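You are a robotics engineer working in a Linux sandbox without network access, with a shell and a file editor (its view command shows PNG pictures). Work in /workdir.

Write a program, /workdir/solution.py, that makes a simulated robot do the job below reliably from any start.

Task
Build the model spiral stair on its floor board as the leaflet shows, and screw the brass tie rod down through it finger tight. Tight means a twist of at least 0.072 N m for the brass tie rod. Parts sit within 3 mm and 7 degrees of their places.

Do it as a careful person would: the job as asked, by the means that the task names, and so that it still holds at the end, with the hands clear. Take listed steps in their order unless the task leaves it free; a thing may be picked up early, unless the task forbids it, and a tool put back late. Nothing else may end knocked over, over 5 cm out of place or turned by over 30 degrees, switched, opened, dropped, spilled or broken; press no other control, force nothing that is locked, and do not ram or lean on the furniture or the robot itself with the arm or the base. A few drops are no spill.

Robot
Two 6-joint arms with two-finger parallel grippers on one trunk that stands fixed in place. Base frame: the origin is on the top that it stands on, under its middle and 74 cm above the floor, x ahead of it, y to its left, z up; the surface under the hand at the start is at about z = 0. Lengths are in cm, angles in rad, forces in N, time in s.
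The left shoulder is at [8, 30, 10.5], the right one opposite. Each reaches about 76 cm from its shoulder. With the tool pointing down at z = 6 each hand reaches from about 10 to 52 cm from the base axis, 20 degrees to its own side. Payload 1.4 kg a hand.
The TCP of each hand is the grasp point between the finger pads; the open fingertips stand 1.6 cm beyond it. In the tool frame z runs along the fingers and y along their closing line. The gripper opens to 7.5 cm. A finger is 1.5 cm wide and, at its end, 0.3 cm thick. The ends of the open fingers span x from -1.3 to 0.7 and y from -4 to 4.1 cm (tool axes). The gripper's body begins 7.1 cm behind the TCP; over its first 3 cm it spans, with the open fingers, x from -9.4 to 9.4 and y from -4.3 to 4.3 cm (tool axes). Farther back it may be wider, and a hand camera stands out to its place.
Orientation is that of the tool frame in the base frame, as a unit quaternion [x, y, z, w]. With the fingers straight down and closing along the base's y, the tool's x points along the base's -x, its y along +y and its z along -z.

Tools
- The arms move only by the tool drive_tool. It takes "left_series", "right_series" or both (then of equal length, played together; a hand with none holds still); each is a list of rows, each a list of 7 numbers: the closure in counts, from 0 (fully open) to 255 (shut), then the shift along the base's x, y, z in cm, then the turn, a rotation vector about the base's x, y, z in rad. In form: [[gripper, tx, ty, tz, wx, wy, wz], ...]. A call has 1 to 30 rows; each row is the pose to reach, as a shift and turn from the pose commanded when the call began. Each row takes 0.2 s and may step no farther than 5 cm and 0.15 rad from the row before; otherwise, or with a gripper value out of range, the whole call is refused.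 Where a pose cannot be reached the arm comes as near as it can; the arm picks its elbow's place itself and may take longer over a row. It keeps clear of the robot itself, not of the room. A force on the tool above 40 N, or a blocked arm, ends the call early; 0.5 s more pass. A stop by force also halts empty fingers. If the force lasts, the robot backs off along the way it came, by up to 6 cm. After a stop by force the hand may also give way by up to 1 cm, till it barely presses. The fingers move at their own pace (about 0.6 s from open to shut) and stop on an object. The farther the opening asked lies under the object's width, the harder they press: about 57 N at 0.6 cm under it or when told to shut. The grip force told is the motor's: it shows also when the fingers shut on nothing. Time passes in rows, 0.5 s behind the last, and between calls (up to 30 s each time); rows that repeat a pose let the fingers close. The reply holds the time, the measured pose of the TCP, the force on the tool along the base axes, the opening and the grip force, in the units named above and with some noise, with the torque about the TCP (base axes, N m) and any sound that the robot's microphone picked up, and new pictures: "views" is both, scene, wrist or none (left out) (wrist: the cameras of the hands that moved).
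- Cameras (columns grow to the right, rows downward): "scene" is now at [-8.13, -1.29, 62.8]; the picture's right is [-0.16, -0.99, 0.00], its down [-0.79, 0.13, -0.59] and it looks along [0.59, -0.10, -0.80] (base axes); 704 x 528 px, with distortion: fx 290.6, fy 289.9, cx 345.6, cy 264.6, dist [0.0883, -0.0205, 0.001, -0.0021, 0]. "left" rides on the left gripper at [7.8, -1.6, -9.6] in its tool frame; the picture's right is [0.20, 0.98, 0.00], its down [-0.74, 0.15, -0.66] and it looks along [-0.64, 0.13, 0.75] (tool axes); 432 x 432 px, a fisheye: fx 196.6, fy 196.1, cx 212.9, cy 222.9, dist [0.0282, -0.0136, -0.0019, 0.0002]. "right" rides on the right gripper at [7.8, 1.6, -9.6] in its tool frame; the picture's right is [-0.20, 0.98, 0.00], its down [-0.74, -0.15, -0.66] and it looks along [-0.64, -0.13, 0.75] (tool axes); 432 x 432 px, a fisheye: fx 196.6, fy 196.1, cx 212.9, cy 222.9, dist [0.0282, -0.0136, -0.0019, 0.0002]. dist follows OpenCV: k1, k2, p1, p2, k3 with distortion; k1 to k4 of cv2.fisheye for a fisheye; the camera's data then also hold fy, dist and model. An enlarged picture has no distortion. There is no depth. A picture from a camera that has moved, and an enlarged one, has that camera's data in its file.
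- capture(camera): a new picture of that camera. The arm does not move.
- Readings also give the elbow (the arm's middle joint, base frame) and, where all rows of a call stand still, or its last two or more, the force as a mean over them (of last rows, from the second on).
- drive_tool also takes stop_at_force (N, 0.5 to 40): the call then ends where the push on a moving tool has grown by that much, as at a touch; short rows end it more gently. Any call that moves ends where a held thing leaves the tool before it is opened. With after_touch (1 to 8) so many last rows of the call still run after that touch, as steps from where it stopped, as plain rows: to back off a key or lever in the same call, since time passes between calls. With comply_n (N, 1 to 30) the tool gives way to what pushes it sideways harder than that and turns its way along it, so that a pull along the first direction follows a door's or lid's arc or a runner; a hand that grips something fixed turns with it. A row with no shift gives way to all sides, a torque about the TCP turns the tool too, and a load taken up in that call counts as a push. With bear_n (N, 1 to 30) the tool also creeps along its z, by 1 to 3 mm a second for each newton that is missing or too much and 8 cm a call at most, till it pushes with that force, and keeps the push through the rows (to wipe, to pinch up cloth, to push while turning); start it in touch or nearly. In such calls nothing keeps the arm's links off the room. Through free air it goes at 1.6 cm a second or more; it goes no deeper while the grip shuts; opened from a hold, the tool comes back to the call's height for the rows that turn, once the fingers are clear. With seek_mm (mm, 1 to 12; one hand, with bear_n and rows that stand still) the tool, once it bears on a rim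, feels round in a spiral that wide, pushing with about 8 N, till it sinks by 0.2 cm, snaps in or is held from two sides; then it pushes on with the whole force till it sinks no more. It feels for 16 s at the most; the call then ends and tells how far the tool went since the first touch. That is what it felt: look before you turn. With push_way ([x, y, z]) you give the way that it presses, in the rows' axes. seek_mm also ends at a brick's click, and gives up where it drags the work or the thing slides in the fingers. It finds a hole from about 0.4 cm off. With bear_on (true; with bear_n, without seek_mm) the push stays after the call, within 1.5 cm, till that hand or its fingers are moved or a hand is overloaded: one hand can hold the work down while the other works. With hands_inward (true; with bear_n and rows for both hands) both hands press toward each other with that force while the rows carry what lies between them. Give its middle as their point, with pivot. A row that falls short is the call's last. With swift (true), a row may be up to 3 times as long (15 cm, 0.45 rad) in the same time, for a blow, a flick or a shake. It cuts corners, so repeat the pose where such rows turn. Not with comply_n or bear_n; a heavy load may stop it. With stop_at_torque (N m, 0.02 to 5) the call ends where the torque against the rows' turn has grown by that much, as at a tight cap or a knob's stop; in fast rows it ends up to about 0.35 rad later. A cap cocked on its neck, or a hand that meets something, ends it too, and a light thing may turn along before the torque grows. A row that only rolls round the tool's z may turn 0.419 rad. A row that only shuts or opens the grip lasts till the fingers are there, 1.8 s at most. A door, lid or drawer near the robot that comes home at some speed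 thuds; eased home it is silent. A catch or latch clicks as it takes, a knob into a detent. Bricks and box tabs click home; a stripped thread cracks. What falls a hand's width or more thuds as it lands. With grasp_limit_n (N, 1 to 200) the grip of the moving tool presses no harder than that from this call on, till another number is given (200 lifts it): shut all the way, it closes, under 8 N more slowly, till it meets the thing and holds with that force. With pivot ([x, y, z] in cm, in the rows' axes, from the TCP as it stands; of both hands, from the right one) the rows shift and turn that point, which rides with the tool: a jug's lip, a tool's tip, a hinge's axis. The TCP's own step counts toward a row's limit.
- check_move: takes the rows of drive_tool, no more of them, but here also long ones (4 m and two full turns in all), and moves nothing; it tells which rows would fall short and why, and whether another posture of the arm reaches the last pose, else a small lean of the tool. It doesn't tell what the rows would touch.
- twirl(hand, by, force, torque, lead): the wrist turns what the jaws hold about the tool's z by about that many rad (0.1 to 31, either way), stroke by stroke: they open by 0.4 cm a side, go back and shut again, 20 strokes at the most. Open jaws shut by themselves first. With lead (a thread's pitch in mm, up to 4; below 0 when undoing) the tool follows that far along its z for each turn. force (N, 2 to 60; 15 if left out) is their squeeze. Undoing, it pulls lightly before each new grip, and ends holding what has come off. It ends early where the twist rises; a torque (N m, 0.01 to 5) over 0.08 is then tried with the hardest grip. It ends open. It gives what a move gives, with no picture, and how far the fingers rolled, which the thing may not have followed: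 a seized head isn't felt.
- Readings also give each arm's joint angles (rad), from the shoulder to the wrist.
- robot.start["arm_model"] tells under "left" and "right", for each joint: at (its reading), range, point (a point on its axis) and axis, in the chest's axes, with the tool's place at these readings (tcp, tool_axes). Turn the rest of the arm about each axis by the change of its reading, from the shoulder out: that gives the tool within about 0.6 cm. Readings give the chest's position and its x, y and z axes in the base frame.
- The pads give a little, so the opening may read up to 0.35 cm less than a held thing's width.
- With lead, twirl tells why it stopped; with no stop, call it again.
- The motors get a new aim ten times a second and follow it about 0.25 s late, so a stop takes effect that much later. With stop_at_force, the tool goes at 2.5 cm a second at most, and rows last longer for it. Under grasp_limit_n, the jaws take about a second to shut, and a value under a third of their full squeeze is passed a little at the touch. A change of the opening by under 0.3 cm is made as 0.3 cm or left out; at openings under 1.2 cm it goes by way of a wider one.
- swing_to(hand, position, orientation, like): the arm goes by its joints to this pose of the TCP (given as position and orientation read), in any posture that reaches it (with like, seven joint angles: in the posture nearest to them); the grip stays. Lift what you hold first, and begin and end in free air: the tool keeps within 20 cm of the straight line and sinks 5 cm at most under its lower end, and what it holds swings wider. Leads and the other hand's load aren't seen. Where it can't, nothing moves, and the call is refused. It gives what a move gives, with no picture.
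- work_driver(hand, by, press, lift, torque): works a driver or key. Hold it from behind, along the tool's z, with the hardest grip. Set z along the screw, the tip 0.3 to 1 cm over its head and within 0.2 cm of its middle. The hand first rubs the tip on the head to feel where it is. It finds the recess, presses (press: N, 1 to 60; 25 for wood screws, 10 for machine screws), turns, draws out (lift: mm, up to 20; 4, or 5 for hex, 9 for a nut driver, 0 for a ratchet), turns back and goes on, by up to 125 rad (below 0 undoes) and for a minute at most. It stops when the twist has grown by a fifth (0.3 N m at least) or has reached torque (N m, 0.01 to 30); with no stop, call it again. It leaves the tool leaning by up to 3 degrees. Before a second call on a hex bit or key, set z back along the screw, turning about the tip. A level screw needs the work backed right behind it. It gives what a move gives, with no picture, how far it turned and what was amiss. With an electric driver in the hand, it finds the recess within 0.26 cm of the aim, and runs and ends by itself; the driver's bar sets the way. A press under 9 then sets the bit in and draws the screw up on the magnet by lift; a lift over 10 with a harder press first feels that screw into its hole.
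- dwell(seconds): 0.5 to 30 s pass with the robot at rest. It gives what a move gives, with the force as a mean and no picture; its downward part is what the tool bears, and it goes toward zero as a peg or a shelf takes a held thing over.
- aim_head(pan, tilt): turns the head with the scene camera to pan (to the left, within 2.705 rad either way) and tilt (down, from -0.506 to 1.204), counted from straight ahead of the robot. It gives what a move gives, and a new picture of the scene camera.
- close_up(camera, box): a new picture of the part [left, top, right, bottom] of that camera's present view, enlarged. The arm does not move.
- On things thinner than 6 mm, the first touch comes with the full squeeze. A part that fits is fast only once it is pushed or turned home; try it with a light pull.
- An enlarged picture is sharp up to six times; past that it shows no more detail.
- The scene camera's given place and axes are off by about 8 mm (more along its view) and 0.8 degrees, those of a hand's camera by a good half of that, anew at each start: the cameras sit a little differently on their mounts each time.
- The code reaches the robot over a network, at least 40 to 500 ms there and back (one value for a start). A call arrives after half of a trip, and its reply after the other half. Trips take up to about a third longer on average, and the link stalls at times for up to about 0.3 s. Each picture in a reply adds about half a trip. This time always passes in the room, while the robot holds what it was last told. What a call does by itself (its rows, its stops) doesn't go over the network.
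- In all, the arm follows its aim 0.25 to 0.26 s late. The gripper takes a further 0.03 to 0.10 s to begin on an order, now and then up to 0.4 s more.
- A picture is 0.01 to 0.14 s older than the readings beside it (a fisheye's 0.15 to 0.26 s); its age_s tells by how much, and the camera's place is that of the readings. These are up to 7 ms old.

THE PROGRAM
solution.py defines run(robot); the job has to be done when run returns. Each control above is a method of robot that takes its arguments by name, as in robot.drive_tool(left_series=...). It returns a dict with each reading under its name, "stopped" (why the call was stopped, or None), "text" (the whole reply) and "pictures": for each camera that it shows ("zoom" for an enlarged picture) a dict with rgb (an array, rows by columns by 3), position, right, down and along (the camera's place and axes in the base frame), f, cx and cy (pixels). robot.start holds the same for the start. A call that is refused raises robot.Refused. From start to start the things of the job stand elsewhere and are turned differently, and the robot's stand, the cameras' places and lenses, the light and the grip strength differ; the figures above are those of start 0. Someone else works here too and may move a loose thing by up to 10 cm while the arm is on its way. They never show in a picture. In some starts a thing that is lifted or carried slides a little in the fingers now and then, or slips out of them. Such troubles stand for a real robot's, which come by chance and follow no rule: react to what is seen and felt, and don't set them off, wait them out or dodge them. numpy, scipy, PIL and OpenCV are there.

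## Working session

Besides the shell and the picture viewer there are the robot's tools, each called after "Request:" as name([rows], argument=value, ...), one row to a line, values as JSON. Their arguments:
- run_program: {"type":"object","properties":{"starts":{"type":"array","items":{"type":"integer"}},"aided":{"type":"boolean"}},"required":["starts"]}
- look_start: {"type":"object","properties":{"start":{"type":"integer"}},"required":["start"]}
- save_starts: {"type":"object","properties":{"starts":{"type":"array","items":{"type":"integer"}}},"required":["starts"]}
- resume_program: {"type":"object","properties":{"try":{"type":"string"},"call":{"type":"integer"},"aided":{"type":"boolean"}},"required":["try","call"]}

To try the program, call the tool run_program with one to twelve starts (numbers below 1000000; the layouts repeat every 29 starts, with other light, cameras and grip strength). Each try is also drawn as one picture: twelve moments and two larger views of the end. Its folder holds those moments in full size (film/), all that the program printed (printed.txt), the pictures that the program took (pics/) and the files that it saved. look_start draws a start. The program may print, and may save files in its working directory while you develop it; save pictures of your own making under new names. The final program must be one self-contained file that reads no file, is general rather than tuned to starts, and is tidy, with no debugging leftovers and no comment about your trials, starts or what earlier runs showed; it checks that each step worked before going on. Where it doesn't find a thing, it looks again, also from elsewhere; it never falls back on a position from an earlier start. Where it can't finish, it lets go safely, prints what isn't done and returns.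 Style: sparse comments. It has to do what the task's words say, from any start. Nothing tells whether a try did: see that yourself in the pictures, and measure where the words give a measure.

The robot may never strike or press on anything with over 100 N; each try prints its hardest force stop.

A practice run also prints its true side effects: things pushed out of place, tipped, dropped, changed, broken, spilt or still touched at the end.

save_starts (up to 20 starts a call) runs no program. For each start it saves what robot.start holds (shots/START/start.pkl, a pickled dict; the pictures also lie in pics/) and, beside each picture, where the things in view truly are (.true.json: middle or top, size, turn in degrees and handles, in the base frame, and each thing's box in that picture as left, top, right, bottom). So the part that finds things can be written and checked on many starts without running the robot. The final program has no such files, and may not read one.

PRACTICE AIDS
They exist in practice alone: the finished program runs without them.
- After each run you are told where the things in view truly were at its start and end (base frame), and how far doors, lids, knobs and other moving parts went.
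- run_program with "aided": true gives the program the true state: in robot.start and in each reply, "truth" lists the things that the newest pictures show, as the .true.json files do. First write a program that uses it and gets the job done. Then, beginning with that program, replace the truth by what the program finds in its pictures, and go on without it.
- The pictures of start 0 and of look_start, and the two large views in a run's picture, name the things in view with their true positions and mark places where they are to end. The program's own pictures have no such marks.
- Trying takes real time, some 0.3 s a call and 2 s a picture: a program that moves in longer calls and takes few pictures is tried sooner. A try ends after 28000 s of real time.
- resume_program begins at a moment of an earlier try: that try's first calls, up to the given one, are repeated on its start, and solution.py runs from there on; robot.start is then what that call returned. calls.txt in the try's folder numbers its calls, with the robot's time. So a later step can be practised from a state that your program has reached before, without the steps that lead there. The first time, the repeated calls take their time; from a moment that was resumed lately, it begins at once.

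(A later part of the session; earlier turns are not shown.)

```bash
cd /workdir; cat src/f_4rod.py
```

```text
# ---------------------------------------------------------------- the tie rod

YAWS = np.radians(np.arange(-180, 180, 10))
KNOB_BOX = block([-1.2, 1.2], [-1.2, 1.2], [ROD_SHAFT - 1.2, ROD_SHAFT + 2.4])
MOUTH_BOX = block([-1, 1], [-1, 1], [TOP, TOP + 1.5])


def knob_grasp(yaw, tilt):
    """The tool's pose in the rod's frame with the knob between the finger pads; steep fingers take it by their edge."""
    R = tool_axes(yaw, tilt)
    return pose(R, (ROD_SHAFT + 0.8) * UP - R @ [np.interp(tilt, [0.8, 0.9], [0, -0.25]), 0, 0.8])


class Threader(Stacker):
    def round_column(self, arm, radius=1.5):
        """The room, but for the rod and the column that it goes into."""
        world = self.world
        room = world.room(arm, world.things(world.rod))
        room.balls = room.balls[np.linalg.norm(room.balls[:, :2] - world.board.T[:2, 3], axis=1) > radius]
        return room

    def threading(self, arm, grasps, leeway):
        """The effort of lowering the rod through the column with the best of these grasps, and its first and last yaw."""
        world, room = self.world, self.round_column(arm)
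        axis = world.board.T[:3, 3]
        cost = np.array([effort(arm, room, [pose(None, axis + h * UP)], grasps, 0, leeway) for h in np.linspace(TOP + 0.6, ROD_REST + 0.3, 9)])
        sightline = axis - world.whole.eye
        in_the_way = np.clip(0.9 - np.abs(wrap(YAWS - math.atan2(sightline[1], sightline[0]))), 0, 1)
        plans = []
        for i, j in itertools.product(np.flatnonzero(np.isfinite(cost[0])), np.flatnonzero(np.isfinite(cost[-1]))):
            way = cost[np.arange(9), np.round(np.interp(np.arange(9), [1, 6], [i, j])).astype(int)]
            plans.append((way.max() + way.mean() + 15 * in_the_way[i] + 3 * in_the_way[j] + 0.1 * abs(i - j), tuple(YAWS[[i, j]])))
        return min(plans, default=(np.inf, None))

    def plan_rod(self, leeway=0.0):
        """The arm and the grasp with which to take the rod."""
        world, plans = self.world, []
        foot, lying = world.rod.T, world.rod.fallen
        for arm, tilt in itertools.product(self.arms, (0.6, 0.65, 0.7, 0.75, 0.8, 0.9, 1.0, 1.1, 1.2)):
            grasps = np.array([knob_grasp(yaw, tilt) for yaw in YAWS])
            takes = knob_grasp(0, tilt)[None] if lying else grasps
            room = world.room(arm, world.things(world.rod))
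            take = np.maximum(effort(arm, room, [raised(foot, h) for h in (0, 3, 7)], takes, 0, leeway * lying),
                              effort(arm, room, [foot], takes @ pose(None, -5 * UP), 0, leeway * lying))
            plans.append((take.min() + self.threading(arm, grasps, leeway)[0] + 10 * abs(tilt - 0.9), arm, takes[take.argmin()]))
        cost, arm, grasp = min(plans, key=lambda p: p[0])
        DBG.say('rod plan', cost, arm.side, 'tilt', math.acos(-grasp[2, 2]), 'yaw', np.degrees(math.atan2(grasp[1, 2], grasp[0, 2])))  #D
        if np.isinf(cost) and leeway > 0.5:
            raise Halted('the tie rod is out of reach')
        return self.plan_rod(leeway + 0.4) if np.isinf(cost) else (arm, grasp)

    def rod_views(self, arm, L):
        return [arm.look(), arm.look(apply(L, KNOB_BOX))]

    def sight_standing(self, arm):
        """The pose of the rod in its stand; None if that has been moved."""
        world = self.world
        view, tool = arm.look(), arm.tool
        rack = self.seek(arm, view, [arm.body()], RACK, world.stand.T)
        moved = np.linalg.norm(between(tool @ rack, world.stand.T)[:2]) > 2.5
        world.put_rack(tool @ rack if moved else pose(rz(heading(tool @ rack)), world.stand.T[:3, 3]))
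        DBG.say('rack', between(tool @ rack, world.stand.T) * U)  #D
        DBG.draw('rack', [view], [(RACK.solids, rack)], [arm.body()])  #D
        arm.anchor(rack, world.stand.T)
        if moved:
            return None
        L = inv(arm.tool) @ world.rod.T
        others = [arm.body(), (STAND.solids, rack)]
        views = self.rod_views(arm, L)
        L, share, _ = fit_rod(L, views, others, 0.6)
        DBG.say('rod', between(arm.tool @ L, world.rod.T) * U, share)  #D
        DBG.draw('rod', views, [(ROD.solids, L)], others)  #D
        if share < 0.4:
            raise Halted('the tie rod is not to be seen in its stand')
        return pose(onto(UP, (arm.tool @ L)[:3, 2]), (arm.tool @ L)[:3, 3])

    def sight_lying(self, arm):
        """The pose of the rod on the table, a little high so that the fingertips stay off that."""
        view, hiding, known = arm.look().moved(arm.tool), [(arm.body()[0], arm.tool)], self.world.rod.T
        middle = (known @ inv(ROD_LYING))[:2, 3]
        T = search(ROD.pattern, view, evidence(view, hiding), middle - 3, middle + 3, ROD_LYING, turns=180, most=1)[0][1]
        T = fit_rod(T, [view], hiding, 0.75)[0]
        views = [view, arm.closer(apply(T, KNOB_BOX), 1.5)]
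        T, share, _ = fit_rod(T, views, hiding, 0.3)
        DBG.say('lying', between(T, known) * U, share, apply(T, ROD_SHAFT * UP))  #D
        DBG.draw('lying', views, [(ROD.solids, T)], hiding)  #D
        if share < 0.6:
            arm.barred.append(arm.joints)
            raise Halted('the tie rod is not to be seen on the table')
        return raised(T @ pose(rz(math.atan2(-T[2, 1], -T[2, 0]))), 0.15)

    def take_rod(self):
        world = self.world
        arm, grasp = self.plan_rod()
        self.acquaint(arm)
        self.move(arm, world.rod.T @ grasp @ pose(None, -5 * UP))
        rod = self.sight_lying(arm) if world.rod.fallen else self.sight_standing(arm)
        if rod is None:
            return
        arm.line(rod @ grasp, 1.2)
        arm.settle(rod @ grasp, near=(0.07, 0.07, 0.08), angle=0.02)
        L = inv(arm.tool) @ rod
        arm.grip(0, 20)
        DBG.say('gripped rod', arm.gap, arm.read('gripper_force'))  #D
        if not 1.1 < arm.gap < 1.9:
            raise Halted('the grasp missed the knob')
        world.held, world.rod, world.rod_drawn = Hold(arm, world.rod, L), None, True
        arm.line(raised(arm.tool, 7), 0.8)

    def lay_rod(self):
        """Lays the held rod on a bare place, tip first and with the knob as low as the hand can bring it."""
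        world, hold = self.world, self.world.held
        arm, leans = hold.arm, np.array([1.5, 1.4, 1.25, 1.1])
        L = hold.L @ pose(rz(math.atan2(hold.L[2, 1], hold.L[2, 0])))
        grasps = np.array([pose(about(1, lean), ROD_LYING[:3, 3] + 0.3 * UP) @ inv(L) for lean in leans])
        room, foot = world.room(arm, world.things()), block(np.linspace(-11, 11, 12), [-3, 0, 3], [0])
        plans = [(cost, T @ grasp) for T in itertools.islice(self.bare_places(foot, world.things()), 200)
                 for cost, grasp in zip(effort(arm, room, [T, raised(T, 8)], grasps) - 20 * leans, grasps)]
        cost, goal = min(plans, key=lambda p: p[0])
        DBG.say('lay rod', cost, len(plans), (goal @ L)[:3, 3], (goal @ L)[:3, 2])  #D
        if np.isinf(cost):
            raise Halted('there is no place for the tie rod')
        self.move(arm, raised(goal, 8), goal)
        arm.line(goal, 0.8)
        arm.grip(OPEN)
        world.held = None
        arm.line(raised(goal, 8))
        self.survey()

    def rod_in_hand(self):
        """The held rod's pose in the tool's frame, with its heading that of the hand."""
        hold = self.world.held
        arm = hold.arm
        views = self.rod_views(arm, hold.L) + [arm.look(apply(hold.L, block([-1, 1], [-1, 1], [-1, 1.5])))]
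        L, share, _ = fit_rod(hold.L, views, [arm.body()], 0.6)
        DBG.say('rod held', between(hold.L, L) * U, share, arm.gap)  #D
        DBG.draw('rodheld', views, [(ROD.solids, L)], [arm.body()])  #D
        DBG.keep('rodheld', views, L=L, gap=arm.gap)  #D
        if share < 0.55 or hold.lost:
            raise Halted('the tie rod is not in the fingers as it should be')
        hold.L = L @ pose(rz(math.atan2(L[2, 1], L[2, 0])))
        return hold.L

    def mouth(self, B, views, others, reach=0.15):
        """The top of the loose column, with the board's axes, near the board's pose B."""
        stair, n = self.world.stair_model(), len(LANDING.solids)
        rest = stair[:-n] + stair[2 - n:], B
        top = fit(LANDING.solids[:2], B @ self.world.stack[-1], views, others + [rest], reach, sigma=[reach / 3] * 3 + [1e-4] * 3)[0]
        return pose(B[:3, :3], apply(top, RISE * UP))

    def sight_rod(self, arm, L, reach=0.5, correct=True):
        """The held rod and the column's mouth, both in the tool's frame."""
        world = self.world
        stair, B = world.stair_model(), inv(arm.tool) @ world.board.T
        views = self.rod_views(arm, L)
        B = fit(stair, B, views[:1], [arm.body(), (ROD.solids, L)], reach)[0]
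        views.append(arm.look(apply(B, MOUTH_BOX), 1.0))
        L, held, _ = fit_rod(L, views, [arm.body(), (stair, B)], 0.3)
        others = [arm.body(), (ROD.solids, L)]
        B, share, _ = fit(stair, B, views, others, 0.25)
        M = self.mouth(B, views, others)
        DBG.say('sight rod', show(inv(M) @ L), 'mouth', (inv(B) @ M)[:3, 3], 'knob', apply(L, [0, 0, ROD_SHAFT + 0.55]), held, share, 'innov', between(arm.tool @ M, raised(world.board.T, TOP)) * U, 'F', arm.read('contact_force'))  #D
        DBG.draw('sightrod', views, [(ROD.solids, L), (stair, B)], [arm.body()])  #D
        DBG.keep('sightrod', views, L=L, B=B, M=M, gap=arm.gap)  #D
        if min(held, share) < 0.5 or world.held.lost:
            raise Halted('the tie rod or the column is not to be seen')
        if correct:
            arm.anchor(B, world.board.T)
        return L, M

    def second_sight(self, arm, L, M, top):
        """The held rod, turned about its knob to where both cameras agree that the tip is; None if they don't."""
        rod, seen = inv(M) @ L, self.world.watch(top)
        if seen is None:
            return None
        view, top = seen
        B, hiding = top @ inv(self.world.stack[-1]), self.world.arm_bodies()[:-1]
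        N = self.mouth(B, [view], hiding + [(ROD.solids, raised(B, TOP) @ rod)])
        tip, eye = rod[:3, 3], apply(inv(N), view.eye)
        others, fits = hiding + [(self.world.stair_model(), B)], []
        for aside in np.outer([0, -0.3, 0.3, -0.6, 0.6], unit(np.cross(UP, eye))):
            fits.append(fit_rod(N @ pose(None, aside) @ rod, [view], others, 0.5, sigma=(1, 1, 1, 0.02, 0.02, 0.02)))
            if fits[-1][1] > 0.85:
                break
        far, share, _ = max(fits, key=lambda f: f[2])
        other = (inv(N) @ far)[:3, 3]
        ray, across = unit(other - eye), unit(np.cross(UP, apply(inv(M), arm.camera.eye)))
        hidden = np.isfinite(cast(hiding, view.eye, unit(N[:3, 3] - view.eye)[None])[0][0])
        DBG.say('   second sight', other, share, hidden, len(fits))  #D
        DBG.draw('far', [view], [(ROD.solids, far)], hiding)  #D
        DBG.keep('far', [view], T=far, N=N, guess=N @ rod)  #D
        if share < 0.6 or hidden or np.linalg.norm(np.cross(ray, other - tip)) > 1.0:
            return None
        hand = np.outer(across, across) / 0.05 ** 2 + np.diag(1 / np.square([0.5, 0.5, 0.12]))
        scene = (np.eye(3) - np.outer(ray, ray)) / 0.04 ** 2
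        tip = np.linalg.solve(hand + scene, hand @ tip + scene @ other)
        return M @ pose(onto(rod[:3, 2], apply(rod, ROD_SHAFT * UP) - tip) @ rod[:3, :3], tip)

    def enter(self, yaw, top):
        """Pecks at the column's mouth till the tip is in it."""
        hold = self.world.held
        arm = hold.arm
        for attempt in range(8):
            aside = self.rng.normal(size=3) * [1, 1, 0] * 0.04 * max(attempt - 1, 0)
            for _ in range(7):
                near, M = self.sight_rod(arm, hold.L)
                both = self.second_sight(arm, near, M, top)
                hold.L = L = near if both is None else both
                mouth, drift = (arm.tool @ M)[:3, 3] + aside, arm.dip(L)[1][:3]
                tip = (arm.tool @ L)[:3, 3] - mouth
                miss = np.linalg.norm(tip + tip[2] * drift)
                DBG.say('   tip', tip, 'miss', miss)  #D
                if miss < 0.1 and tip[2] < 0.7:
                    break
                if tip[2] < 0.15:
                    arm.lower(L, tip[2] - 0.5)
                goal = pose(rz(yaw), mouth - (0.4 if miss < 0.4 else 0.9) * drift)
                arm.settle(goal, L, (0.05, 0.05, 0.13), (0.03, 0.03, 0.2), 4)
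            else:
                continue
            for _ in range(3):
                left = (arm.tool @ L)[2, 3] - mouth[2] + 0.6
                if left > 0.15:
                    arm.lower(L, min(left, 0.5))
            now, M = self.sight_rod(arm, L, correct=False)
            depth = -(inv(M) @ now)[2, 3]
            if depth > 0.3:
                return
            arm.lower(L, -0.5 - max(depth, 0))
        raise Halted('the tie rod will not go into the column')

    def thread(self, yaws, rest):
        """Lowers the rod through the loose column, steering so that its top stays where it stood."""
        world, top, steer, stalls = self.world, rest, np.zeros(6), 0
        hold, arm = world.held, world.held.arm
        mouth, to_mouth = raised(pose(None, world.board.T[:3, 3]), TOP), pose(None, RISE * UP)
        aim = (arm.tool @ hold.L)[2, 3]
        for _ in range(25):
            L, along = hold.L, pose(None, (TOP - aim) * UP)
            goal = nudge(mouth, steer) @ pose(rz(np.interp(aim, [ROD_REST + 4.2, TOP - 0.6], yaws[::-1])))
            arm.line(goal @ inv(L @ along), 0.6)
            arm.settle(goal, L @ along, (0.13, 0.13, 0.5), (0.02, 0.02, 0.2), 3)
            views = self.rod_views(arm, L)
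            now, share, _ = fit_rod(L, views, [arm.body(), (world.stair_model(), inv(arm.tool) @ world.board.T)], 0.3)
            slip = apply(inv(L) @ now, ROD_SHAFT * UP) - ROD_SHAFT * UP
            if share > 0.5 and abs(slip[2]) > 0.15:
                hold.L = L @ pose(None, slip[2] * UP)
            height = (arm.tool @ hold.L)[2, 3]
            seen, lean = world.watch(top, 0.8), np.zeros(6)
            if seen:
                top = seen[1]
                lean = between(rest @ to_mouth, top @ to_mouth) * [1, 1, 0, 1, 1, 0]
            DBG.say('thread', aim, height, 'lean', lean * U, 'steer', steer * U, 'slip', slip, share, 'F', arm.read('contact_force'))  #D
            steer -= lean * ([0.7] * 3 + [0.5 * (height < TOP - 3)] * 3)
            stalls += height > aim + 0.8
            if stalls > 3 or hold.lost:
                break
            if np.linalg.norm(lean[:2]) < 0.35:
                if height < ROD_REST + 0.55:
                    return
                aim = max(ROD_REST + 0.2, min(aim, height) - (1.5 if height > TOP - 2 else 2.5))
        raise Halted('the tie rod sticks in the column')

    def bed(self):
        """Sets the rod's tip down on the thread, since even a short drop can throw the loose column over."""
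        arm, L = self.world.held.arm, self.world.held.L
        for depth in (0.3, 0.3, 0.5, 0.7):
            before = (arm.tool @ L)[2, 3]
            arm.lower(L, depth)
            height = (arm.tool @ L)[2, 3]
            DBG.say('bed', before, height, arm.read('contact_force'))  #D
            if height < ROD_REST - 0.3 or before - height < 0.1 * depth and (depth > 0.3 or height < ROD_REST + 0.1):
                break
        arm.send([arm.joints])

    def insert_rod(self):
        world = self.world
        arm, L = world.held.arm, self.rod_in_hand()
        grasps = np.array([pose(rz(yaw)) @ inv(L) for yaw in YAWS])
        yaws = next(filter(None, (self.threading(arm, grasps, leeway)[1] for leeway in (0, 0.3, 0.6, 1, 1.3))), None)
        DBG.say('threading', yaws and np.degrees(yaws))  #D
        if yaws is None:
            raise Halted('the column is out of reach')
        top = world.board.T @ world.stack[-1]
        earlier = world.watch(top, 0.8)
        over = [pose(rz(yaws[0]) @ about(1, -lean), world.board.T[:3, 3] + (TOP + 2.1) * UP) @ inv(L) for lean in (0, 0.07, 0.14)]
        self.move(arm, max(over, key=lambda T: min(arm.chain.spare(arm.solve(T)), 0.08)))
        world.held.L = self.sight_rod(arm, self.rod_in_hand(), 1.5)[0]
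        seen = world.watch(top, 0.8) or earlier
        if seen is None:
            raise Halted('the column is not where it was')
        save_state(self, 'over')  #D
        self.enter(yaws[0], seen[1])
        try:
            self.thread(yaws, seen[1])
            self.bed()
        finally:
            arm.grip(2.1, 20)
            arm.grip(OPEN)
            world.held, world.rod = None, Thing(ROD, pose(None, world.board.T[:3, 3] + ROD_REST * UP))
        DBG.say('RELEASED', world.watch(seen[1], 0.8) and DBG.true('brass tie rod'), DBG.true('stair landing'))  #D
        self.draw_back(arm)
```

```bash
cd /workdir; for s in 160 165 161; do echo ==== $s; grep -n -E "rod plan|rack|^.{0,12}rod |gripped rod|rod held|threading|sight rod|second sight|tip|thread|bed|RELEASED|SETBACK|STOPPED|rod in column|stack level" runs/059_start$s/log.txt | cut -c1-260 | head -70; done
```

```text
==== 160
7:[16 15s] stack level 0 [ 5.4   2.51  0.   -0.   -0.01  2.34] 0.139 37
11:[17 15s] rod in its stand [26.08 38.97 -0.22 -0.15 -0.79  0.69] 1.647
832:[517 867s] rod plan 6.768 left tilt 0.9 yaw 10.0
841:[520 872s] rack [-2.32  4.59  1.62  1.8  -0.14 -0.  ]
842:[522 872s] rod [ 0.65 -2.55 -3.26 -0.56  1.63 -0.51] 0.903
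846:[526 879s] gripped rod 1.51 15.9
847:[530 883s] rod held [-2.11  1.24  4.43 -1.4  -1.21 -1.15] 0.941 1.48
848:[530 883s] threading [-40.   0.]
851:[536 890s] rod held [-0.53  0.29  0.28  0.25  0.3  -0.05] 0.802 1.48
852:[539 890s] sight rod [ -0.19  -0.05   1.45 -33.27   0.48  -0.17] mouth [-0.    0.   18.09] knob [-0.21  0.18  1.24] 0.876 0.784 innov [-2.46  0.53 -1.52 -0.03 -0.56  0.21] F [1.2 0.  1. ]
855:[543 890s] sight rod [ -0.19  -0.04   1.45 -33.19   0.48  -0.16] mouth [-0.    0.   18.09] knob [-0.21  0.18  1.24] 0.876 0.781 innov [ 0.01 -0.02 -0.09 -0.01  0.01  0.01] F [1.2 0.  1. ]
857:[544 890s]    second sight [0.48 0.3  1.69] 0.886 False 1
858:[544 890s]    tip [0.03 0.02 2.1 ] miss 0.718
867:[551 900s] sight rod [ -0.77   0.18   0.26 -35.58   2.98  -1.24] mouth [-0.   0.  18.1] knob [-0.25  0.16  1.19] 0.806 0.751 innov [-0.01 -0.23  0.18 -0.07  0.01 -0.14] F [ 0.3 -1.   1.3]
869:[552 900s]    second sight [-0.41  0.41 -0.13] 0.807 False 5
870:[552 900s]    tip [-0.77  0.3   0.34] miss 0.734
879:[559 908s] sight rod [ -0.24   0.02   0.86 -37.6    2.01   0.4 ] mouth [-0.   0.  18.1] knob [-0.2   0.17  1.2 ] 0.859 0.782 innov [-0.23 -0.64 -0.01  0.    0.02 -0.16] F [ 0.2 -0.6 -0.3]
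881:[560 908s]    second sight [0.56 0.41 1.33] 0.812 False 5
882:[560 908s]    tip [0.1  0.08 1.72] miss 0.611
891:[567 916s] sight rod [ -1.18   0.54   1.55 -41.95  17.58  -9.36] mouth [ 0.05  0.02 18.12] knob [-3.28  0.56  3.55] 0.679 0.776 innov [ 1.18  0.89 -0.77 -0.05  0.45  0.21] F [-0.3  0.1 -0.7]
893:[568 916s]    second sight [-1.28  1.1   2.03] 0.258 False 5
894:[568 916s]    tip [-1.12  0.67  1.55] miss 0.79
903:[575 924s] sight rod [ -1.     0.48   1.   -36.9   14.84  -9.82] mouth [-0.    0.   18.09] knob [-3.04  0.63  4.05] 0.81 0.791 innov [-1.42 -0.72 -0.27  0.07 -0.46 -0.04] F [-1.9  0.4 -2. ]
905:[576 924s]    second sight [-1.25  1.15  1.28] 0.308 False 5
906:[576 924s]    tip [-0.95  0.59  1.  ] miss 0.804
915:[583 933s] sight rod [ -0.93   0.57   0.84 -36.97  12.84  -9.25] mouth [-0.   0.  18.1] knob [-3.27  0.65  4.25] 0.737 0.764 innov [-0.51 -0.08 -0.71  0.36 -0.18  0.01] F [-0.9 -0.7 -1.3]
917:[584 933s]    second sight [-1.29  1.19  0.42] 0.33 False 5
918:[584 933s]    tip [-0.86  0.67  0.84] miss 0.836
927:[591 941s] sight rod [ -0.84   0.44   0.19 -41.83   8.18  -6.27] mouth [ 0.    0.   18.09] knob [-2.76  0.63  4.26] 0.798 0.768 innov [-1.12  1.33 -0.31 -0.27 -0.31 -0.37] F [ 0.  -0.5  1.3]
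929:[592 941s]    second sight [-0.53  0.76  0.68] 0.297 False 5
930:[592 941s]    tip [-0.79  0.53  0.19] miss 0.896
939:[599 950s] sight rod [ -0.11  -0.11   0.59 -36.93   2.49  -2.96] mouth [-0.    0.   18.09] knob [-2.58  0.56  4.05] 0.808 0.8 innov [ 0.76 -0.47 -1.31  0.15  0.19  0.37] F [-0.3  0.8 -0.4]
941:[600 950s]    second sight [-0.34  0.49  0.1 ] 0.381 False 5
942:[600 950s]    tip [-0.12 -0.1   0.59] miss 0.178
951:[607 958s] sight rod [ -0.25  -0.01   0.72 -29.85   2.7   -1.22] mouth [-0.    0.   18.09] knob [-2.84  0.62  4.34] 0.69 0.808 innov [-1.81 -0.39  0.2  -0.17 -0.79 -0.25] F [-0.3 -0.6  0.8]
953:[608 958s]    second sight [-0.55  0.31  1.14] 0.426 False 5
954:[608 958s]    tip [-0.25  0.02  0.72] miss 0.096
963:[615 966s] sight rod [  0.43  -0.04   0.28 -33.79   4.45  -1.1 ] mouth [ 0.    0.   18.09] knob [-2.81  0.58  4.32] 0.781 0.831 innov [ 4.81 -1.   -0.13  0.43  2.28  0.45] F [ 0.  -0.1 -0.3]
965:[616 966s]    second sight [0.23 0.46 0.03] 0.43 False 5
966:[616 966s]    tip [ 0.42 -0.09  0.28] miss 0.506
975:[623 974s] sight rod [ -0.37   0.09   0.98 -39.13  -0.14  -1.01] mouth [-0.    0.   18.09] knob [-2.76  0.59  4.22] 0.752 0.857 innov [-2.35  0.15  0.15 -0.27 -0.99  0.05] F [-0.4 -0.7 -0.1]
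977:[624 974s]    second sight [-0.29 -0.1   0.73] 0.412 False 5
978:[624 974s]    tip [-0.36  0.13  0.98] miss 0.091
987:[631 981s] sight rod [  0.42  -0.05   0.42 -35.6    2.22  -1.44] mouth [-0.01  0.   18.1 ] knob [-2.84  0.6   4.4 ] 0.771 0.819 innov [ 3.98 -1.08  0.19  0.74  1.53  0.13] F [-0.8 -0.4 -0.8]
989:[632 981s]    second sight [ 0.03  0.35 -0.15] 0.428 False 5
990:[632 981s]    tip [ 0.41 -0.09  0.42] miss 0.527
999:[639 989s] sight rod [ -0.78   0.36   1.   -33.62  -1.66   1.13] mouth [-0.01  0.   18.1 ] knob [-2.66  0.6   4.15] 0.774 0.868 innov [-4.25  1.82  2.73 -0.73 -2.03 -0.03] F [-1.7 -2.3 -0.1]
1001:[640 989s]    second sight [-0.79 -0.21  0.74] 0.434 False 5
1002:[640 989s]    tip [-0.74  0.44  1.  ] miss 0.56
1011:[647 997s] sight rod [ -0.65   0.14   0.76 -32.07   1.32   0.11] mouth [-0.01  0.   18.1 ] knob [-2.82  0.6   4.38] 0.76 0.867 innov [ 0.36 -0.29 -2.5  -0.13  0.12 -0.2 ] F [-0.1 -0.9  1. ]
1013:[648 997s]    second sight [-0.56 -0.12  1.01] 0.413 False 5
1014:[648 997s]    tip [-0.63  0.21  0.76] miss 0.434
1020:[653 1003s] sight rod [ -0.24   0.21   0.88 -36.14   0.25  -0.66] mouth [-0.01  0.   18.1 ] knob [-2.81  0.64  4.34] 0.778 0.841 innov [ 0.55  0.93 -0.24 -0.01 -0.01  0.28] F [0.4 1.5 1. ]
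1022:[654 1003s]    second sight [-0.15  0.39  0.87] 0.419 False 5
1023:[654 1003s]    tip [-0.16  0.19  0.88] miss 0.118
1032:[661 1011s] sight rod [ -0.2    0.11   0.58 -34.57  -1.27   0.76] mouth [-0.    0.   18.09] knob [-2.7   0.56  4.23] 0.786 0.855 innov [-2.12  1.62  0.7  -1.03 -1.44 -0.23] F [-1.   0.4 -0.7]
1034:[662 1011s]    second sight [-0.27  0.22  0.33] 0.434 False 5
1035:[662 1011s]    tip [-0.12  0.08  0.58] miss 0.04
1039:[668 1018s] sight rod [  0.33  -0.19   0.71 -41.1   -2.36   1.68] mouth [ 0.   -0.   18.09] knob [-2.78  0.59  4.28] 0.741 0.385 innov [-12.14   6.55   5.45  -0.23  -0.64   0.92] F [ 1.2 -0.1  0.2]
1040:[668 1018s] SETBACK the tie rod or the column is not to be seen sight_rod:2318 < enter:2377 < insert_rod:2445 < advance:2661 < proceed:2686 < work:2709
1053:[679 1029s] stack level 9 [-1.34 -0.62  0.   -0.    0.   -9.14] 0.086 53
1054:[680 1029s] stack level 8 [ 1.23  1.02 -0.   -0.   -0.   -4.75] 0.115 37
1055:[681 1037s] SETBACK the stair is not to be seen as it should stand look_elsewhere:1820 < survey:1808 < work:2708
1067:[688 1037s] stack level 9 [-0.48  0.7  -0.    0.01  0.   -3.08] 0.106 64
1068:[689 1037s] stack level 8 [-2.45  0.9   0.    0.   -0.    0.81] 0.122 43
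1069:[690 1045s] SETBACK the stair is not to be seen as it should stand look_elsewhere:1820 < survey:1808 < work:2708
1081:[697 1045s] stack level 9 [ -1.67   2.93  -0.     0.01   0.   -12.55] 0.09 55
1082:[698 1045s] stack level 8 [-1.5  -0.16 -0.   -0.01 -0.   -1.19] 0.128 43
1083:[699 1054s] SETBACK the stair is not to be seen as it should stand look_elsewhere:1820 < survey:1808 < work:2708
1095:[706 1054s] stack level 9 [ -0.85  -0.21  -0.     0.01   0.   -10.8 ] 0.087 53
==== 165
7:[16 16s] stack level 0 [-1.85 -0.75 -0.   -0.   -0.   -7.13] 0.069 16
11:[17 16s] rod in its stand [20.62 34.41 -0.19 89.92 -1.32  0.57] 1.609
604:[443 621s] rod plan 8.876 left tilt 0.8 yaw 20.0
615:[449 635s] rack [ 4.48 -4.48  4.19  1.16 -1.67 -0.  ]
616:[451 635s] rod [-1.24 -0.36 -2.62 -1.39  2.58  3.56] 0.948
624:[457 646s] gripped rod 1.47 16.7
625:[461 649s] rod held [ 6.4   0.66 -2.87  2.61  1.97  2.72] 0.936 1.47
626:[461 649s] threading [-70. -70.]
629:[467 657s] rod held [-1.95 -0.    1.87  1.41  0.    1.2 ] 0.888 1.47
630:[470 657s] sight rod [ -0.04   0.31   1.34 104.19   1.41  -3.99] mouth [ 0.    0.01 18.09] knob [0.25 0.06 1.24] 0.919 0.197 innov [ 1.47 -0.87 -6.42 -0.64 -0.92 -3.87] F [-1.5 -0.9  2.3]
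631:[470 657s] SETBACK the tie rod or the column is not to be seen sight_rod:2318 < insert_rod:2440 < advance:2661 < proceed:2686 < work:2709
644:[480 668s] stack level 9 [ 2.61 -1.01 -0.    0.    0.   -4.35] 0.105 43
645:[481 668s] stack level 8 [-1.83  0.13 -0.   -0.   -0.    5.68] 0.224 47
646:[482 678s] SETBACK the stair is not to be seen as it should stand look_elsewhere:1820 < survey:1808 < work:2708
658:[489 678s] stack level 9 [-2.04  0.78  0.   -0.01 -0.   -7.42] 0.127 44
659:[490 678s] stack level 8 [ 0.06  0.14  0.   -0.   -0.    0.59] 0.159 32
660:[491 687s] SETBACK the stair is not to be seen as it should stand look_elsewhere:1820 < survey:1808 < work:2708
672:[498 687s] stack level 9 [ 3.15 -1.4   0.    0.01 -0.   -8.77] 0.13 49
673:[499 687s] stack level 8 [ 2.83  0.87  0.   -0.01  0.    0.71] 0.161 34
674:[500 697s] SETBACK the stair is not to be seen as it should stand look_elsewhere:1820 < survey:1808 < work:2708
686:[507 697s] stack level 9 [-2.46  1.74 -0.   -0.01 -0.    7.64] 0.104 45
687:[508 697s] stack level 8 [ 1.62  1.26  0.   -0.   -0.   -9.46] 0.171 28
688:[509 708s] SETBACK the stair is not to be seen as it should stand look_elsewhere:1820 < survey:1808 < work:2708
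700:[516 708s] stack level 9 [ 5.13 -2.49  0.   -0.01  0.   -6.52] 0.122 48
701:[517 708s] stack level 8 [-1.34  0.32  0.   -0.   -0.    4.64] 0.191 39
702:[518 718s] SETBACK the stair is not to be seen as it should stand look_elsewhere:1820 < survey:1808 < work:2708
714:[525 718s] stack level 9 [  2.6   -3.15   0.    -0.01  -0.   -11.42] 0.157 53
715:[526 718s] stack level 8 [ 3.28 -0.92  0.    0.01 -0.    0.19] 0.154 32
716:[527 729s] SETBACK the stair is not to be seen as it should stand look_elsewhere:1820 < survey:1808 < work:2708
728:[534 729s] stack level 9 [-1.   -0.43 -0.    0.01 -0.    0.76] 0.096 40
729:[535 729s] stack level 8 [-1.52  0.78  0.    0.   -0.    8.62] 0.208 42
730:[536 739s] SETBACK the stair is not to be seen as it should stand look_elsewhere:1820 < survey:1808 < work:2708
742:[543 739s] stack level 9 [ 0.4   2.09 -0.   -0.   -0.    7.04] 0.107 46
743:[544 739s] stack level 8 [ 0.3   5.02 -0.    0.    0.   -5.55] 0.185 29
744:[545 749s] SETBACK the stair is not to be seen as it should stand look_elsewhere:1820 < survey:1808 < work:2708
==== 161
7:[16 22s] stack level 0 [ 1.51  1.71  0.    0.   -0.01 -2.95] 0.092 26
94:[33 41s] spotted rack [ 25.57  59.79   0.   179.47   0.     0.  ] [ 25.57  59.79  -0.57 179.47  -0.05   2.65]
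568:[428 639s] rod plan 6.711 left tilt 0.9 yaw 10.0
577:[431 645s] rack [-7.85 -7.68 -1.1  -0.51  2.62  0.  ]
578:[433 645s] rod [ 6.28  2.08 -1.22  0.52 -0.94 -2.93] 0.952
588:[440 658s] gripped rod 1.5 15.9
589:[444 662s] rod held [-0.57  2.54  0.11 -1.17  0.48  0.4 ] 0.954 1.5
590:[444 662s] threading [-10.  10.]
593:[450 670s] rod held [-0.89 -0.75  0.75  6.32  0.04  4.46] 0.913 1.5
594:[453 670s] sight rod [ -1.04  -0.28   1.95 -17.18   1.66   0.9 ] mouth [-0.01  0.   18.1 ] knob [-0.18 -0.08  0.87] 0.867 0.855 innov [-4.39 -3.04 -0.34 -0.64 -0.74 -0.39] F [ 1.1 -1.6  1. ]
597:[457 670s] sight rod [ -1.01  -0.29   1.96 -19.28   1.64   0.9 ] mouth [-0.   0.  18.1] knob [-0.2  -0.08  0.88] 0.886 0.846 innov [ 0.12  0.02 -0.08 -0.    0.   -0.  ] F [ 1.1 -1.6  1. ]
599:[458 670s]    second sight [-1.37 -1.09  1.47] 0.961 False 1
600:[458 670s]    tip [-0.73 -0.57  0.98] miss 0.607
608:[464 683s] sight rod [ -0.5    0.2    1.04 -23.85   0.86  -1.15] mouth [-0.01  0.   18.1 ] knob [ 0.45 -0.02  1.35] 0.701 0.862 innov [ 0.02  0.83  0.15  0.03 -0.04  0.1 ] F [ 0.4 -0.5 -1.9]
610:[465 683s]    second sight [-0.91 -0.67  1.53] 0.936 False 3
611:[465 683s]    tip [-0.    0.04  0.68] miss 0.236
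620:[472 692s] sight rod [  0.11  -0.08   0.17 -20.97  -0.94   0.13] mouth [-0.   0.  18.1] knob [ 0.95 -0.02  1.63] 0.627 0.867 innov [ 0.21 -0.   -0.41  0.02 -0.    0.02] F [-1.  -0.8 -1.2]
622:[473 692s]    second sight [-0.91 -0.71  0.7 ] 0.962 False 1
623:[473 692s]    tip [-0.09 -0.1  -0.07] miss 0.157
633:[481 703s] sight rod [ -0.08   0.06   0.47 -19.78  -0.69   0.28] mouth [-0.  -0.  18.1] knob [ 1.1  -0.02  1.75] 0.621 0.849 innov [-0.14  0.01  0.08 -0.02  0.02  0.01] F [-0.3 -0.3  0.3]
635:[482 703s]    second sight [-0.9  -0.57 -0.09] 0.853 False 1
636:[482 703s]    tip [-0.08  0.05  0.47] miss 0.119
640:[486 707s] sight rod [ -0.08  -0.03   0.44 -20.79  -0.11   0.42] mouth [-0.    0.   18.09] knob [1.03 0.02 1.92] 0.612 0.864 innov [-0.01 -0.18  0.22  0.02 -0.05  0.01] F [-0.7  0.1 -1.5]
642:[487 707s]    second sight [-0.87 -0.63 -0.07] 0.859 False 1
643:[487 707s]    tip [-0.08 -0.04  0.44] miss 0.052
646:[492 714s] sight rod [  0.16  -0.05  -0.71 -26.47   3.49   1.16] mouth [-0.   0.  18.1] knob [0.92 0.06 2.33] 0.618 0.855 innov [0.15 0.49 0.11 0.04 0.02 0.05] F [ 1.  -0.5  2.1]
651:[497 720s] thread 17.528 17.758 lean [ 0.18  0.19 -0.   -0.01 -0.01 -0.  ] steer [0. 0. 0. 0. 0. 0.] slip [-0.05 -0.04  0.26] 0.689 F [-0.9 -0.3 -1.8]
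659:[504 730s] thread 16.028 17.489 lean [-0.89  1.31 -0.   -0.43 -1.1  -0.  ] steer [-0.13 -0.13  0.    0.    0.    0.  ] slip [-0.32 -0.11  0.55] 0.712 F [-1.6 -0.3 -2.6]
667:[511 739s] thread 14.528 14.72 lean [-0.52  0.38 -0.    0.18 -0.27  0.  ] steer [ 0.49 -1.05  0.    0.    0.    0.  ] slip [-1.3  -0.28  0.42] 0.676 F [ 0.3  1.6 -1. ]
675:[518 748s] thread 12.028 12.251 lean [-0.38  0.54 -0.    0.25 -0.3   0.  ] steer [ 0.86 -1.31  0.   -0.09  0.13  0.  ] slip [-0.29 -0.06  0.18] 0.719 F [-0.8  0.3 -1.9]
680:[523 754s] thread 9.528 9.371 lean [-0.22  0.65 -0.    0.3  -0.25  0.  ] steer [ 1.13 -1.7   0.   -0.21  0.28  0.  ] slip [-0.74 -0.18 -0.11] 0.717 F [0.8 0.  0. ]
685:[528 761s] thread 6.871 6.666 lean [ 0.06  0.87 -0.   -0.01 -0.16  0.  ] steer [ 1.28 -2.15  0.   -0.36  0.41  0.  ] slip [-1.92 -0.48 -0.25] 0.546 F [-0.6  0.2 -0.9]
693:[535 770s] thread 4.166 4.3 lean [ 0.06  0.99 -0.    0.05 -0.19  0.  ] steer [ 1.24 -2.76  0.   -0.36  0.49  0.  ] slip [-0.29 -0.08  0.21] 0.743 F [-0.8 -0.6 -1.3]
698:[540 776s] thread 2.95 2.923 lean [ 1.44  2.73 -0.   -1.42  0.88  0.  ] steer [ 1.2  -3.46  0.   -0.38  0.59  0.  ] slip [-1.39 -0.3  -0.14] 0.538 F [-0.3  0.2 -0.5]
700:[541 780s] bed 2.923 2.687 [-0.6  0.9 -0.4]
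702:[542 782s] bed 2.687 2.629 [-1.4  0.9  0.3]
704:[543 783s] bed 2.629 2.592 [-1.8  1.4 -0.4]
706:[547 787s] RELEASED [28.6, 31.0, 8.5, 144.0] [31.3, 38.1, 19.3, 65.0]
711:[552 793s] SETBACK the knob is not to be seen sight_knob:2545 < reach_knob:2573 < screw:2583 < advance:2656 < proceed:2686 < work:2709
718:[558 801s] stack level 9 [-0.39 -0.21 -0.   -0.08  0.14  0.43] 0.995 642
720:[559 801s] rod in column [ 0.   -0.01  3.48  0.    0.   -0.  ] 0.296 11
725:[563 811s] SETBACK the knob is not to be seen sight_knob:2545 < reach_knob:2573 < screw:2583 < advance:2656 < proceed:2686 < work:2709
731:[569 819s] stack level 9 [-0.39 -0.23 -0.   -0.08  0.14  0.44] 0.993 642
733:[570 819s] rod in column [ 0.01 -0.02  3.48  0.    0.01 -0.01] 0.304 11
748:[578 835s] SETBACK the knob is not to be seen sight_knob:2545 < reach_knob:2573 < screw:2583 < advance:2656 < proceed:2686 < work:2709
754:[584 843s] stack level 9 [-0.4  -0.24 -0.   -0.07  0.14  0.44] 0.993 643
756:[585 843s] rod in column [ 0.01 -0.02  3.48  0.    0.01 -0.01] 0.304 11
771:[593 861s] SETBACK the knob is not to be seen sight_knob:2545 < reach_knob:2573 < screw:2583 < advance:2656 < proceed:2686 < work:2709
777:[599 869s] stack level 9 [-0.38 -0.25 -0.   -0.07  0.14  0.44] 0.993 642
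779:[600 869s] rod in column [ 0.01 -0.01  3.48  0.    0.01 -0.01] 0.304 11
794:[608 886s] SETBACK the knob is not to be seen sight_knob:2545 < reach_knob:2573 < screw:2583 < advance:2656 < proceed:2686 < work:2709
800:[614 893s] stack level 9 [-0.41 -0.22 -0.   -0.08  0.14  0.42] 0.993 645
802:[615 893s] rod in column [ 0.01 -0.02  3.48  0.    0.01 -0.01] 0.304 11
814:[623 909s] SETBACK the knob is not to be seen sight_knob:2545 < reach_knob:2573 < screw:2583 < advance:2656 < proceed:2686 < work:2709
820:[629 917s] stack level 9 [-0.39 -0.26 -0.   -0.07  0.14  0.44] 0.993 641
822:[630 917s] rod in column [ 0.01 -0.02  3.48  0.    0.01 -0.01] 0.306 11
834:[638 932s] SETBACK the knob is not to be seen sight_knob:2545 < reach_knob:2573 < screw:2583 < advance:2656 < proceed:2686 < work:2709
840:[644 940s] stack level 9 [-0.41 -0.23 -0.   -0.08  0.14  0.42] 0.993 645
842:[645 940s] rod in column [ 0.01 -0.02  3.48  0.    0.01 -0.01] 0.304 11
855:[653 956s] SETBACK the knob is not to be seen sight_knob:2545 < reach_knob:2573 < screw:2583 < advance:2656 < proceed:2686 < work:2709
861:[659 964s] stack level 9 [-0.39 -0.24 -0.   -0.07  0.14  0.44] 0.993 643
863:[660 964s] rod in column [ 0.01 -0.02  3.48  0.    0.01 -0.01] 0.304 11
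878:[668 983s] SETBACK the knob is not to be seen sight_knob:2545 < reach_knob:2573 < screw:2583 < advance:2656 < proceed:2686 < work:2709
```

```bash
cd /workdir; ls runs/059_start160 | sed -n '100,200p' | tr '\n' ' '; cat dev/mont.py; ls runs/059_start160/film runs/059_start160/pics | head -40; sed -n 845,905p runs/059_start160/log.txt | cut -c1-250
```

```text
d0522_rod.jpg d0530_rodheld.jpg d0531_watch.jpg d0536_rodheld.jpg d0539_sightrod.jpg d0540_watch.jpg d0543_sightrod.jpg d0544_far.jpg d0544_watch.jpg d0551_sightrod.jpg d0552_far.jpg d0552_watch.jpg d0559_sightrod.jpg d0560_far.jpg d0560_watch.jpg d0567_sightrod.jpg d0568_far.jpg d0568_watch.jpg d0575_sightrod.jpg d0576_far.jpg d0576_watch.jpg d0583_sightrod.jpg d0584_far.jpg d0584_watch.jpg d0591_sightrod.jpg d0592_far.jpg d0592_watch.jpg d0599_sightrod.jpg d0600_far.jpg d0600_watch.jpg d0607_sightrod.jpg d0608_far.jpg d0608_watch.jpg d0615_sightrod.jpg d0616_far.jpg d0616_watch.jpg d0623_sightrod.jpg d0624_far.jpg d0624_watch.jpg d0631_sightrod.jpg d0632_far.jpg d0632_watch.jpg d0639_sightrod.jpg d0640_far.jpg d0640_watch.jpg d0647_sightrod.jpg d0648_far.jpg d0648_watch.jpg d0653_sightrod.jpg d0654_far.jpg d0654_watch.jpg d0661_sightrod.jpg d0662_far.jpg d0662_watch.jpg d0668_sightrod.jpg d0677_find.jpg d0679_level.jpg d0680_level.jpg d0686_find.jpg d0688_level.jpg d0689_level.jpg d0695_find.jpg d0697_level.jpg d0698_level.jpg d0704_find.jpg d0706_level.jpg d0707_level.jpg d0713_find.jpg d0715_level.jpg d0716_level.jpg d0722_find.jpg d0724_level.jpg d0725_level.jpg d0731_find.jpg d0733_level.jpg d0734_level.jpg d0740_find.jpg d0742_level.jpg d0743_level.jpg data.pkl film film.png log.txt pics printed.txt solution.py state_0067.pkl state_0101.pkl state_0102.pkl state_0103.pkl state_0104.pkl state_0105.pkl state_0106.pkl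 state_0107.pkl state_0108.pkl state_0109.pkl state_0110.pkl state_0116.pkl state_0119.pkl state_0120.pkl state_0149.pkl import sys, cv2, numpy as np
out, cols, size = sys.argv[1], int(sys.argv[2]), int(sys.argv[3])
ims=[]
for f in sys.argv[4:]:
    im=cv2.imread(f); s=size/max(im.shape[:2])
    im=cv2.resize(im,None,fx=s,fy=s,interpolation=cv2.INTER_AREA if s<1 else cv2.INTER_CUBIC)
    cv2.putText(im,f.split('/')[-1][:-4],(3,14),0,0.45,(0,255,255),1)
    ims.append(im)
H=max(i.shape[0] for i in ims); W=max(i.shape[1] for i in ims)
ims=[np.pad(i,((0,H-i.shape[0]),(0,W-i.shape[1]),(0,0))) for i in ims]
while len(ims)%cols: ims.append(np.zeros_like(ims[0]))
cv2.imwrite(out,np.vstack([np.hstack(ims[i:i+cols]) for i in range(0,len(ims),cols)]))
runs/059_start160/film:
00_0s.png
01_64s.png
02_143s.png
03_284s.png
04_502s.png
05_624s.png
06_768s.png
07_1029s.png
08_1054s.png
09_1070s.png
10_1087s.png
11_1096s.png

runs/059_start160/pics:
000_left.json
000_left.png
000_right.json
000_right.png
000_scene.json
000_scene.png
001_left.json
001_left.png
004_left.json
004_left.png
005_zoom.json
005_zoom.png
008_right.json
008_right.png
011_right.json
011_right.png
012_zoom.json
012_zoom.png
015_scene.json
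015_scene.png
016_scene.json
016_scene.png
017_zoom.json
017_zoom.png
018_zoom.json
[524 877s]     settle [ 0.18 -0.26  0.29  0.36 -0.36  0.17]
[526 879s] gripped rod 1.51 15.9
[530 883s] rod held [-2.11  1.24  4.43 -1.4  -1.21 -1.15] 0.941 1.48
[530 883s] threading [-40.   0.]
[531 883s]    watch [30.11 13.59 16.58 53.93  0.62  0.1 ] 0.845 942
[531 883s] route left 2 [[29.0, 21.0, 43.0], [29.0, 14.0, 37.0]]
[536 890s] rod held [-0.53  0.29  0.28  0.25  0.3  -0.05] 0.802 1.48
[539 890s] sight rod [ -0.19  -0.05   1.45 -33.27   0.48  -0.17] mouth [-0.    0.   18.09] knob [-0.21  0.18  1.24] 0.876 0.784 innov [-2.46  0.53 -1.52 -0.03 -0.56  0.21] F [1.2 0.  1. ]
[540 890s]    watch [30.11 13.59 16.58 53.92  0.63  0.09] 0.847 931
[540 890s] STATE over
[543 890s] sight rod [ -0.19  -0.04   1.45 -33.19   0.48  -0.16] mouth [-0.    0.   18.09] knob [-0.21  0.18  1.24] 0.876 0.781 innov [ 0.01 -0.02 -0.09 -0.01  0.01  0.01] F [1.2 0.  1. ]
[544 890s]    watch [30.12 13.6  16.57 53.91  0.62  0.11] 0.841 925
[544 890s]    second sight [0.48 0.3  1.69] 0.886 False 1
[544 890s]    tip [0.03 0.02 2.1 ] miss 0.718
[544 890s]     settle [ -2.92   1.29 -11.98  -0.36   0.35  -0.59]
[545 896s]       pulse [ 0.   11.16 25.68  0.    0.    1.79] got [ 2.81 13.2  37.31 -4.01  1.82  8.81] slack [ 0.   16.01 16.6   0.    0.   22.  ]
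[545 896s]     settle [ 1.48  0.85  3.4  -1.44 -2.17 -0.83]
[546 897s]       pulse [ 0.   -5.81 -5.95  0.    0.   -9.16] got [  0.75  -0.6  -13.08  -0.87  -0.72  -4.58] slack [ 0.   13.42 17.    0.    0.   12.46]
[546 897s]     settle [-1.01  1.91 -1.13 -1.16 -1.34 -0.58]
[547 898s]       pulse [ 0.   -6.27  8.53  0.    0.   -7.35] got [ -2.65 -12.88   9.     0.19   0.67  -2.01] slack [ 0.   18.63 10.6   0.    0.   15.21]
[547 898s]     settle [ 0.65 -0.53 -1.91 -1.14 -1.09 -0.69]
[548 900s]       pulse [0.  7.2 0.  0.  0.  0. ] got [0.3  4.87 4.17 0.2  0.18 0.29] slack [ 0.   14.78  0.    0.    0.    0.  ]
[551 900s] sight rod [ -0.77   0.18   0.26 -35.58   2.98  -1.24] mouth [-0.   0.  18.1] knob [-0.25  0.16  1.19] 0.806 0.751 innov [-0.01 -0.23  0.18 -0.07  0.01 -0.14] F [ 0.3 -1.   1.3]
[552 900s]    watch [30.12 13.6  16.57 53.88  0.59  0.1 ] 0.881 931
[552 900s]    second sight [-0.41  0.41 -0.13] 0.807 False 5
[552 900s]    tip [-0.77  0.3   0.34] miss 0.734
[552 900s]     settle [ 5.52 -1.73  5.65 -1.63 -2.94  1.79]
[553 904s]       pulse [  0.   -11.56   0.   -17.48   0.    -7.09] got [ -6.87 -14.3    1.86 -11.3   -1.96 -11.9 ] slack [ 0.   14.66  0.   26.19  0.   18.42]
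[553 904s]     settle [ 1.13 -3.31  0.44 -1.33 -1.46  1.92]
[554 906s]       pulse [ 0.    0.    0.   -8.38  0.   14.21] got [ -6.92   0.24   1.48 -11.56   0.12   4.25] slack [ 0.    0.    0.   28.    0.   17.79]
[554 906s]     settle [-3.01 -2.73 -0.81 -0.92 -1.08  1.36]
[555 907s]       pulse [ 0.    0.    0.    0.    7.9  36.87] got [ 0.9   0.27 -0.14 -0.17 10.26 41.31] slack [ 0.    0.    0.    0.   19.79 22.  ]
[555 907s]     settle [-0.15  0.51 -0.7   0.16 -2.02 -0.55]
[556 908s]       pulse [ 0.    0.    0.    0.    0.   -2.01] got [-1.26 -0.1   0.06  0.13 -1.08 -0.48] slack [ 0.    0.    0.    0.    0.   15.54]
[559 908s] sight rod [ -0.24   0.02   0.86 -37.6    2.01   0.4 ] mouth [-0.   0.  18.1] knob [-0.2   0.17  1.2 ] 0.859 0.782 innov [-0.23 -0.64 -0.01  0.    0.02 -0.16] F [ 0.2 -0.6 -0.3]
[560 908s]    watch [30.12 13.6  16.57 53.88  0.57  0.09] 0.878 932
[560 908s]    second sight [0.56 0.41 1.33] 0.812 False 5
[560 908s]    tip [0.1  0.08 1.72] miss 0.611
[560 908s]     settle [-3.51  0.59 -8.23  0.1  -0.86  3.79]
[561 912s]       pulse [  0.     0.    23.14   0.   -16.52 -21.95] got [  0.06   0.65  26.16   0.41  -9.21 -20.4 ] slack [ 0.    0.   10.32  0.   13.52 18.54]
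[561 912s]     settle [-0.21 -1.93  0.52 -0.97 -1.88  4.95]
[562 914s]       pulse [  0.     0.     0.     0.   -22.79 -28.94] got [  0.37  -0.36   0.43   0.47 -18.25 -25.69] slack [ 0.    0.    0.    0.   17.91 19.46]
[562 914s]     settle [ 0.07 -0.77  0.36 -1.23 -1.54  6.71]
[563 915s]       pulse [  0.     0.     0.     0.   -10.26 -14.13] got [  1.65   0.26   0.11  -0.27 -13.03 -14.42] slack [ 0.    0.    0.    0.   20.64 21.41]
[563 915s]     settle [ 0.6   1.07  0.22 -1.27 -1.37  7.9 ]
[564 916s]       pulse [0.   0.   0.   0.   4.37 0.  ] got [ 1.98  0.12 -0.05  0.22  6.07  0.35] slack [ 0.    0.    0.    0.   18.38  0.  ]
[567 916s] sight rod [ -1.18   0.54   1.55 -41.95  17.58  -9.36] mouth [ 0.05  0.02 18.12] knob [-3.28  0.56  3.55] 0.679 0.776 innov [ 1.18  0.89 -0.77 -0.05  0.45  0.21] F [-0.3  0.1 -0.7]
[568 916s]    watch [30.12 13.6  16.57 53.89  0.59  0.1 ] 0.87 931
[568 916s]    second sight [-1.28  1.1   2.03] 0.258 False 5
[568 916s]    tip [-1.12  0.67  1.55] miss 0.79
[568 916s]     settle [  8.56  -5.23  -6.46  -9.67 -17.01   8.05]
[569 920s]       pulse [  0.   -17.84  28.18 -22.6   -4.43  -6.94] got [ -3.48  -9.08  15.42 -15.12  -2.71 -10.9 ] slack [ 0.   13.02  8.51 26.09 18.97 21.24]
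[569 920s]     settle [  5.61  -5.94  -6.24  -9.78 -16.29   8.31]
[570 922s]       pulse [  0.   -18.44  28.46 -22.09  -5.11  -5.9 ] got [ -0.36 -26.19  32.11 -24.37 -10.46  -8.56] slack [ 0.   18.28 14.51 28.   20.   18.86]
[570 922s]     settle [  5.52  -4.37  -6.86  -9.38 -15.2    9.05]
[571 923s]       pulse [  0.   -18.68  29.11 -22.3   -4.2   -5.71] got [  0.85 -16.52  27.23 -19.41  -1.87  -3.43] slack [ 0.   13.63 12.31 26.63 16.79 17.27]
[571 923s]     settle [  5.    -3.84  -5.47  -9.27 -14.67   9.28]
[572 924s]       pulse [  0.   -19.56  29.08 -22.37  -3.78  -5.22] got [ -1.81 -29.44  39.54 -27.16  -7.02  -9.43] slack [ 0.   14.93 13.44 28.   18.19 18.65]
[575 924s] sight rod [ -1.     0.48   1.   -36.9   14.84  -9.82] mouth [-0.    0.   18.09] knob [-3.04  0.63  4.05] 0.81 0.791 innov [-1.42 -0.72 -0.27  0.07 -0.46 -0.04] F [-1.9  0.4 -2. ]
[576 924s]    watch [30.11 13.6  16.57 53.87  0.56  0.15] 0.834 916
[576 924s]    second sight [-1.25  1.15  1.28] 0.308 False 5
```

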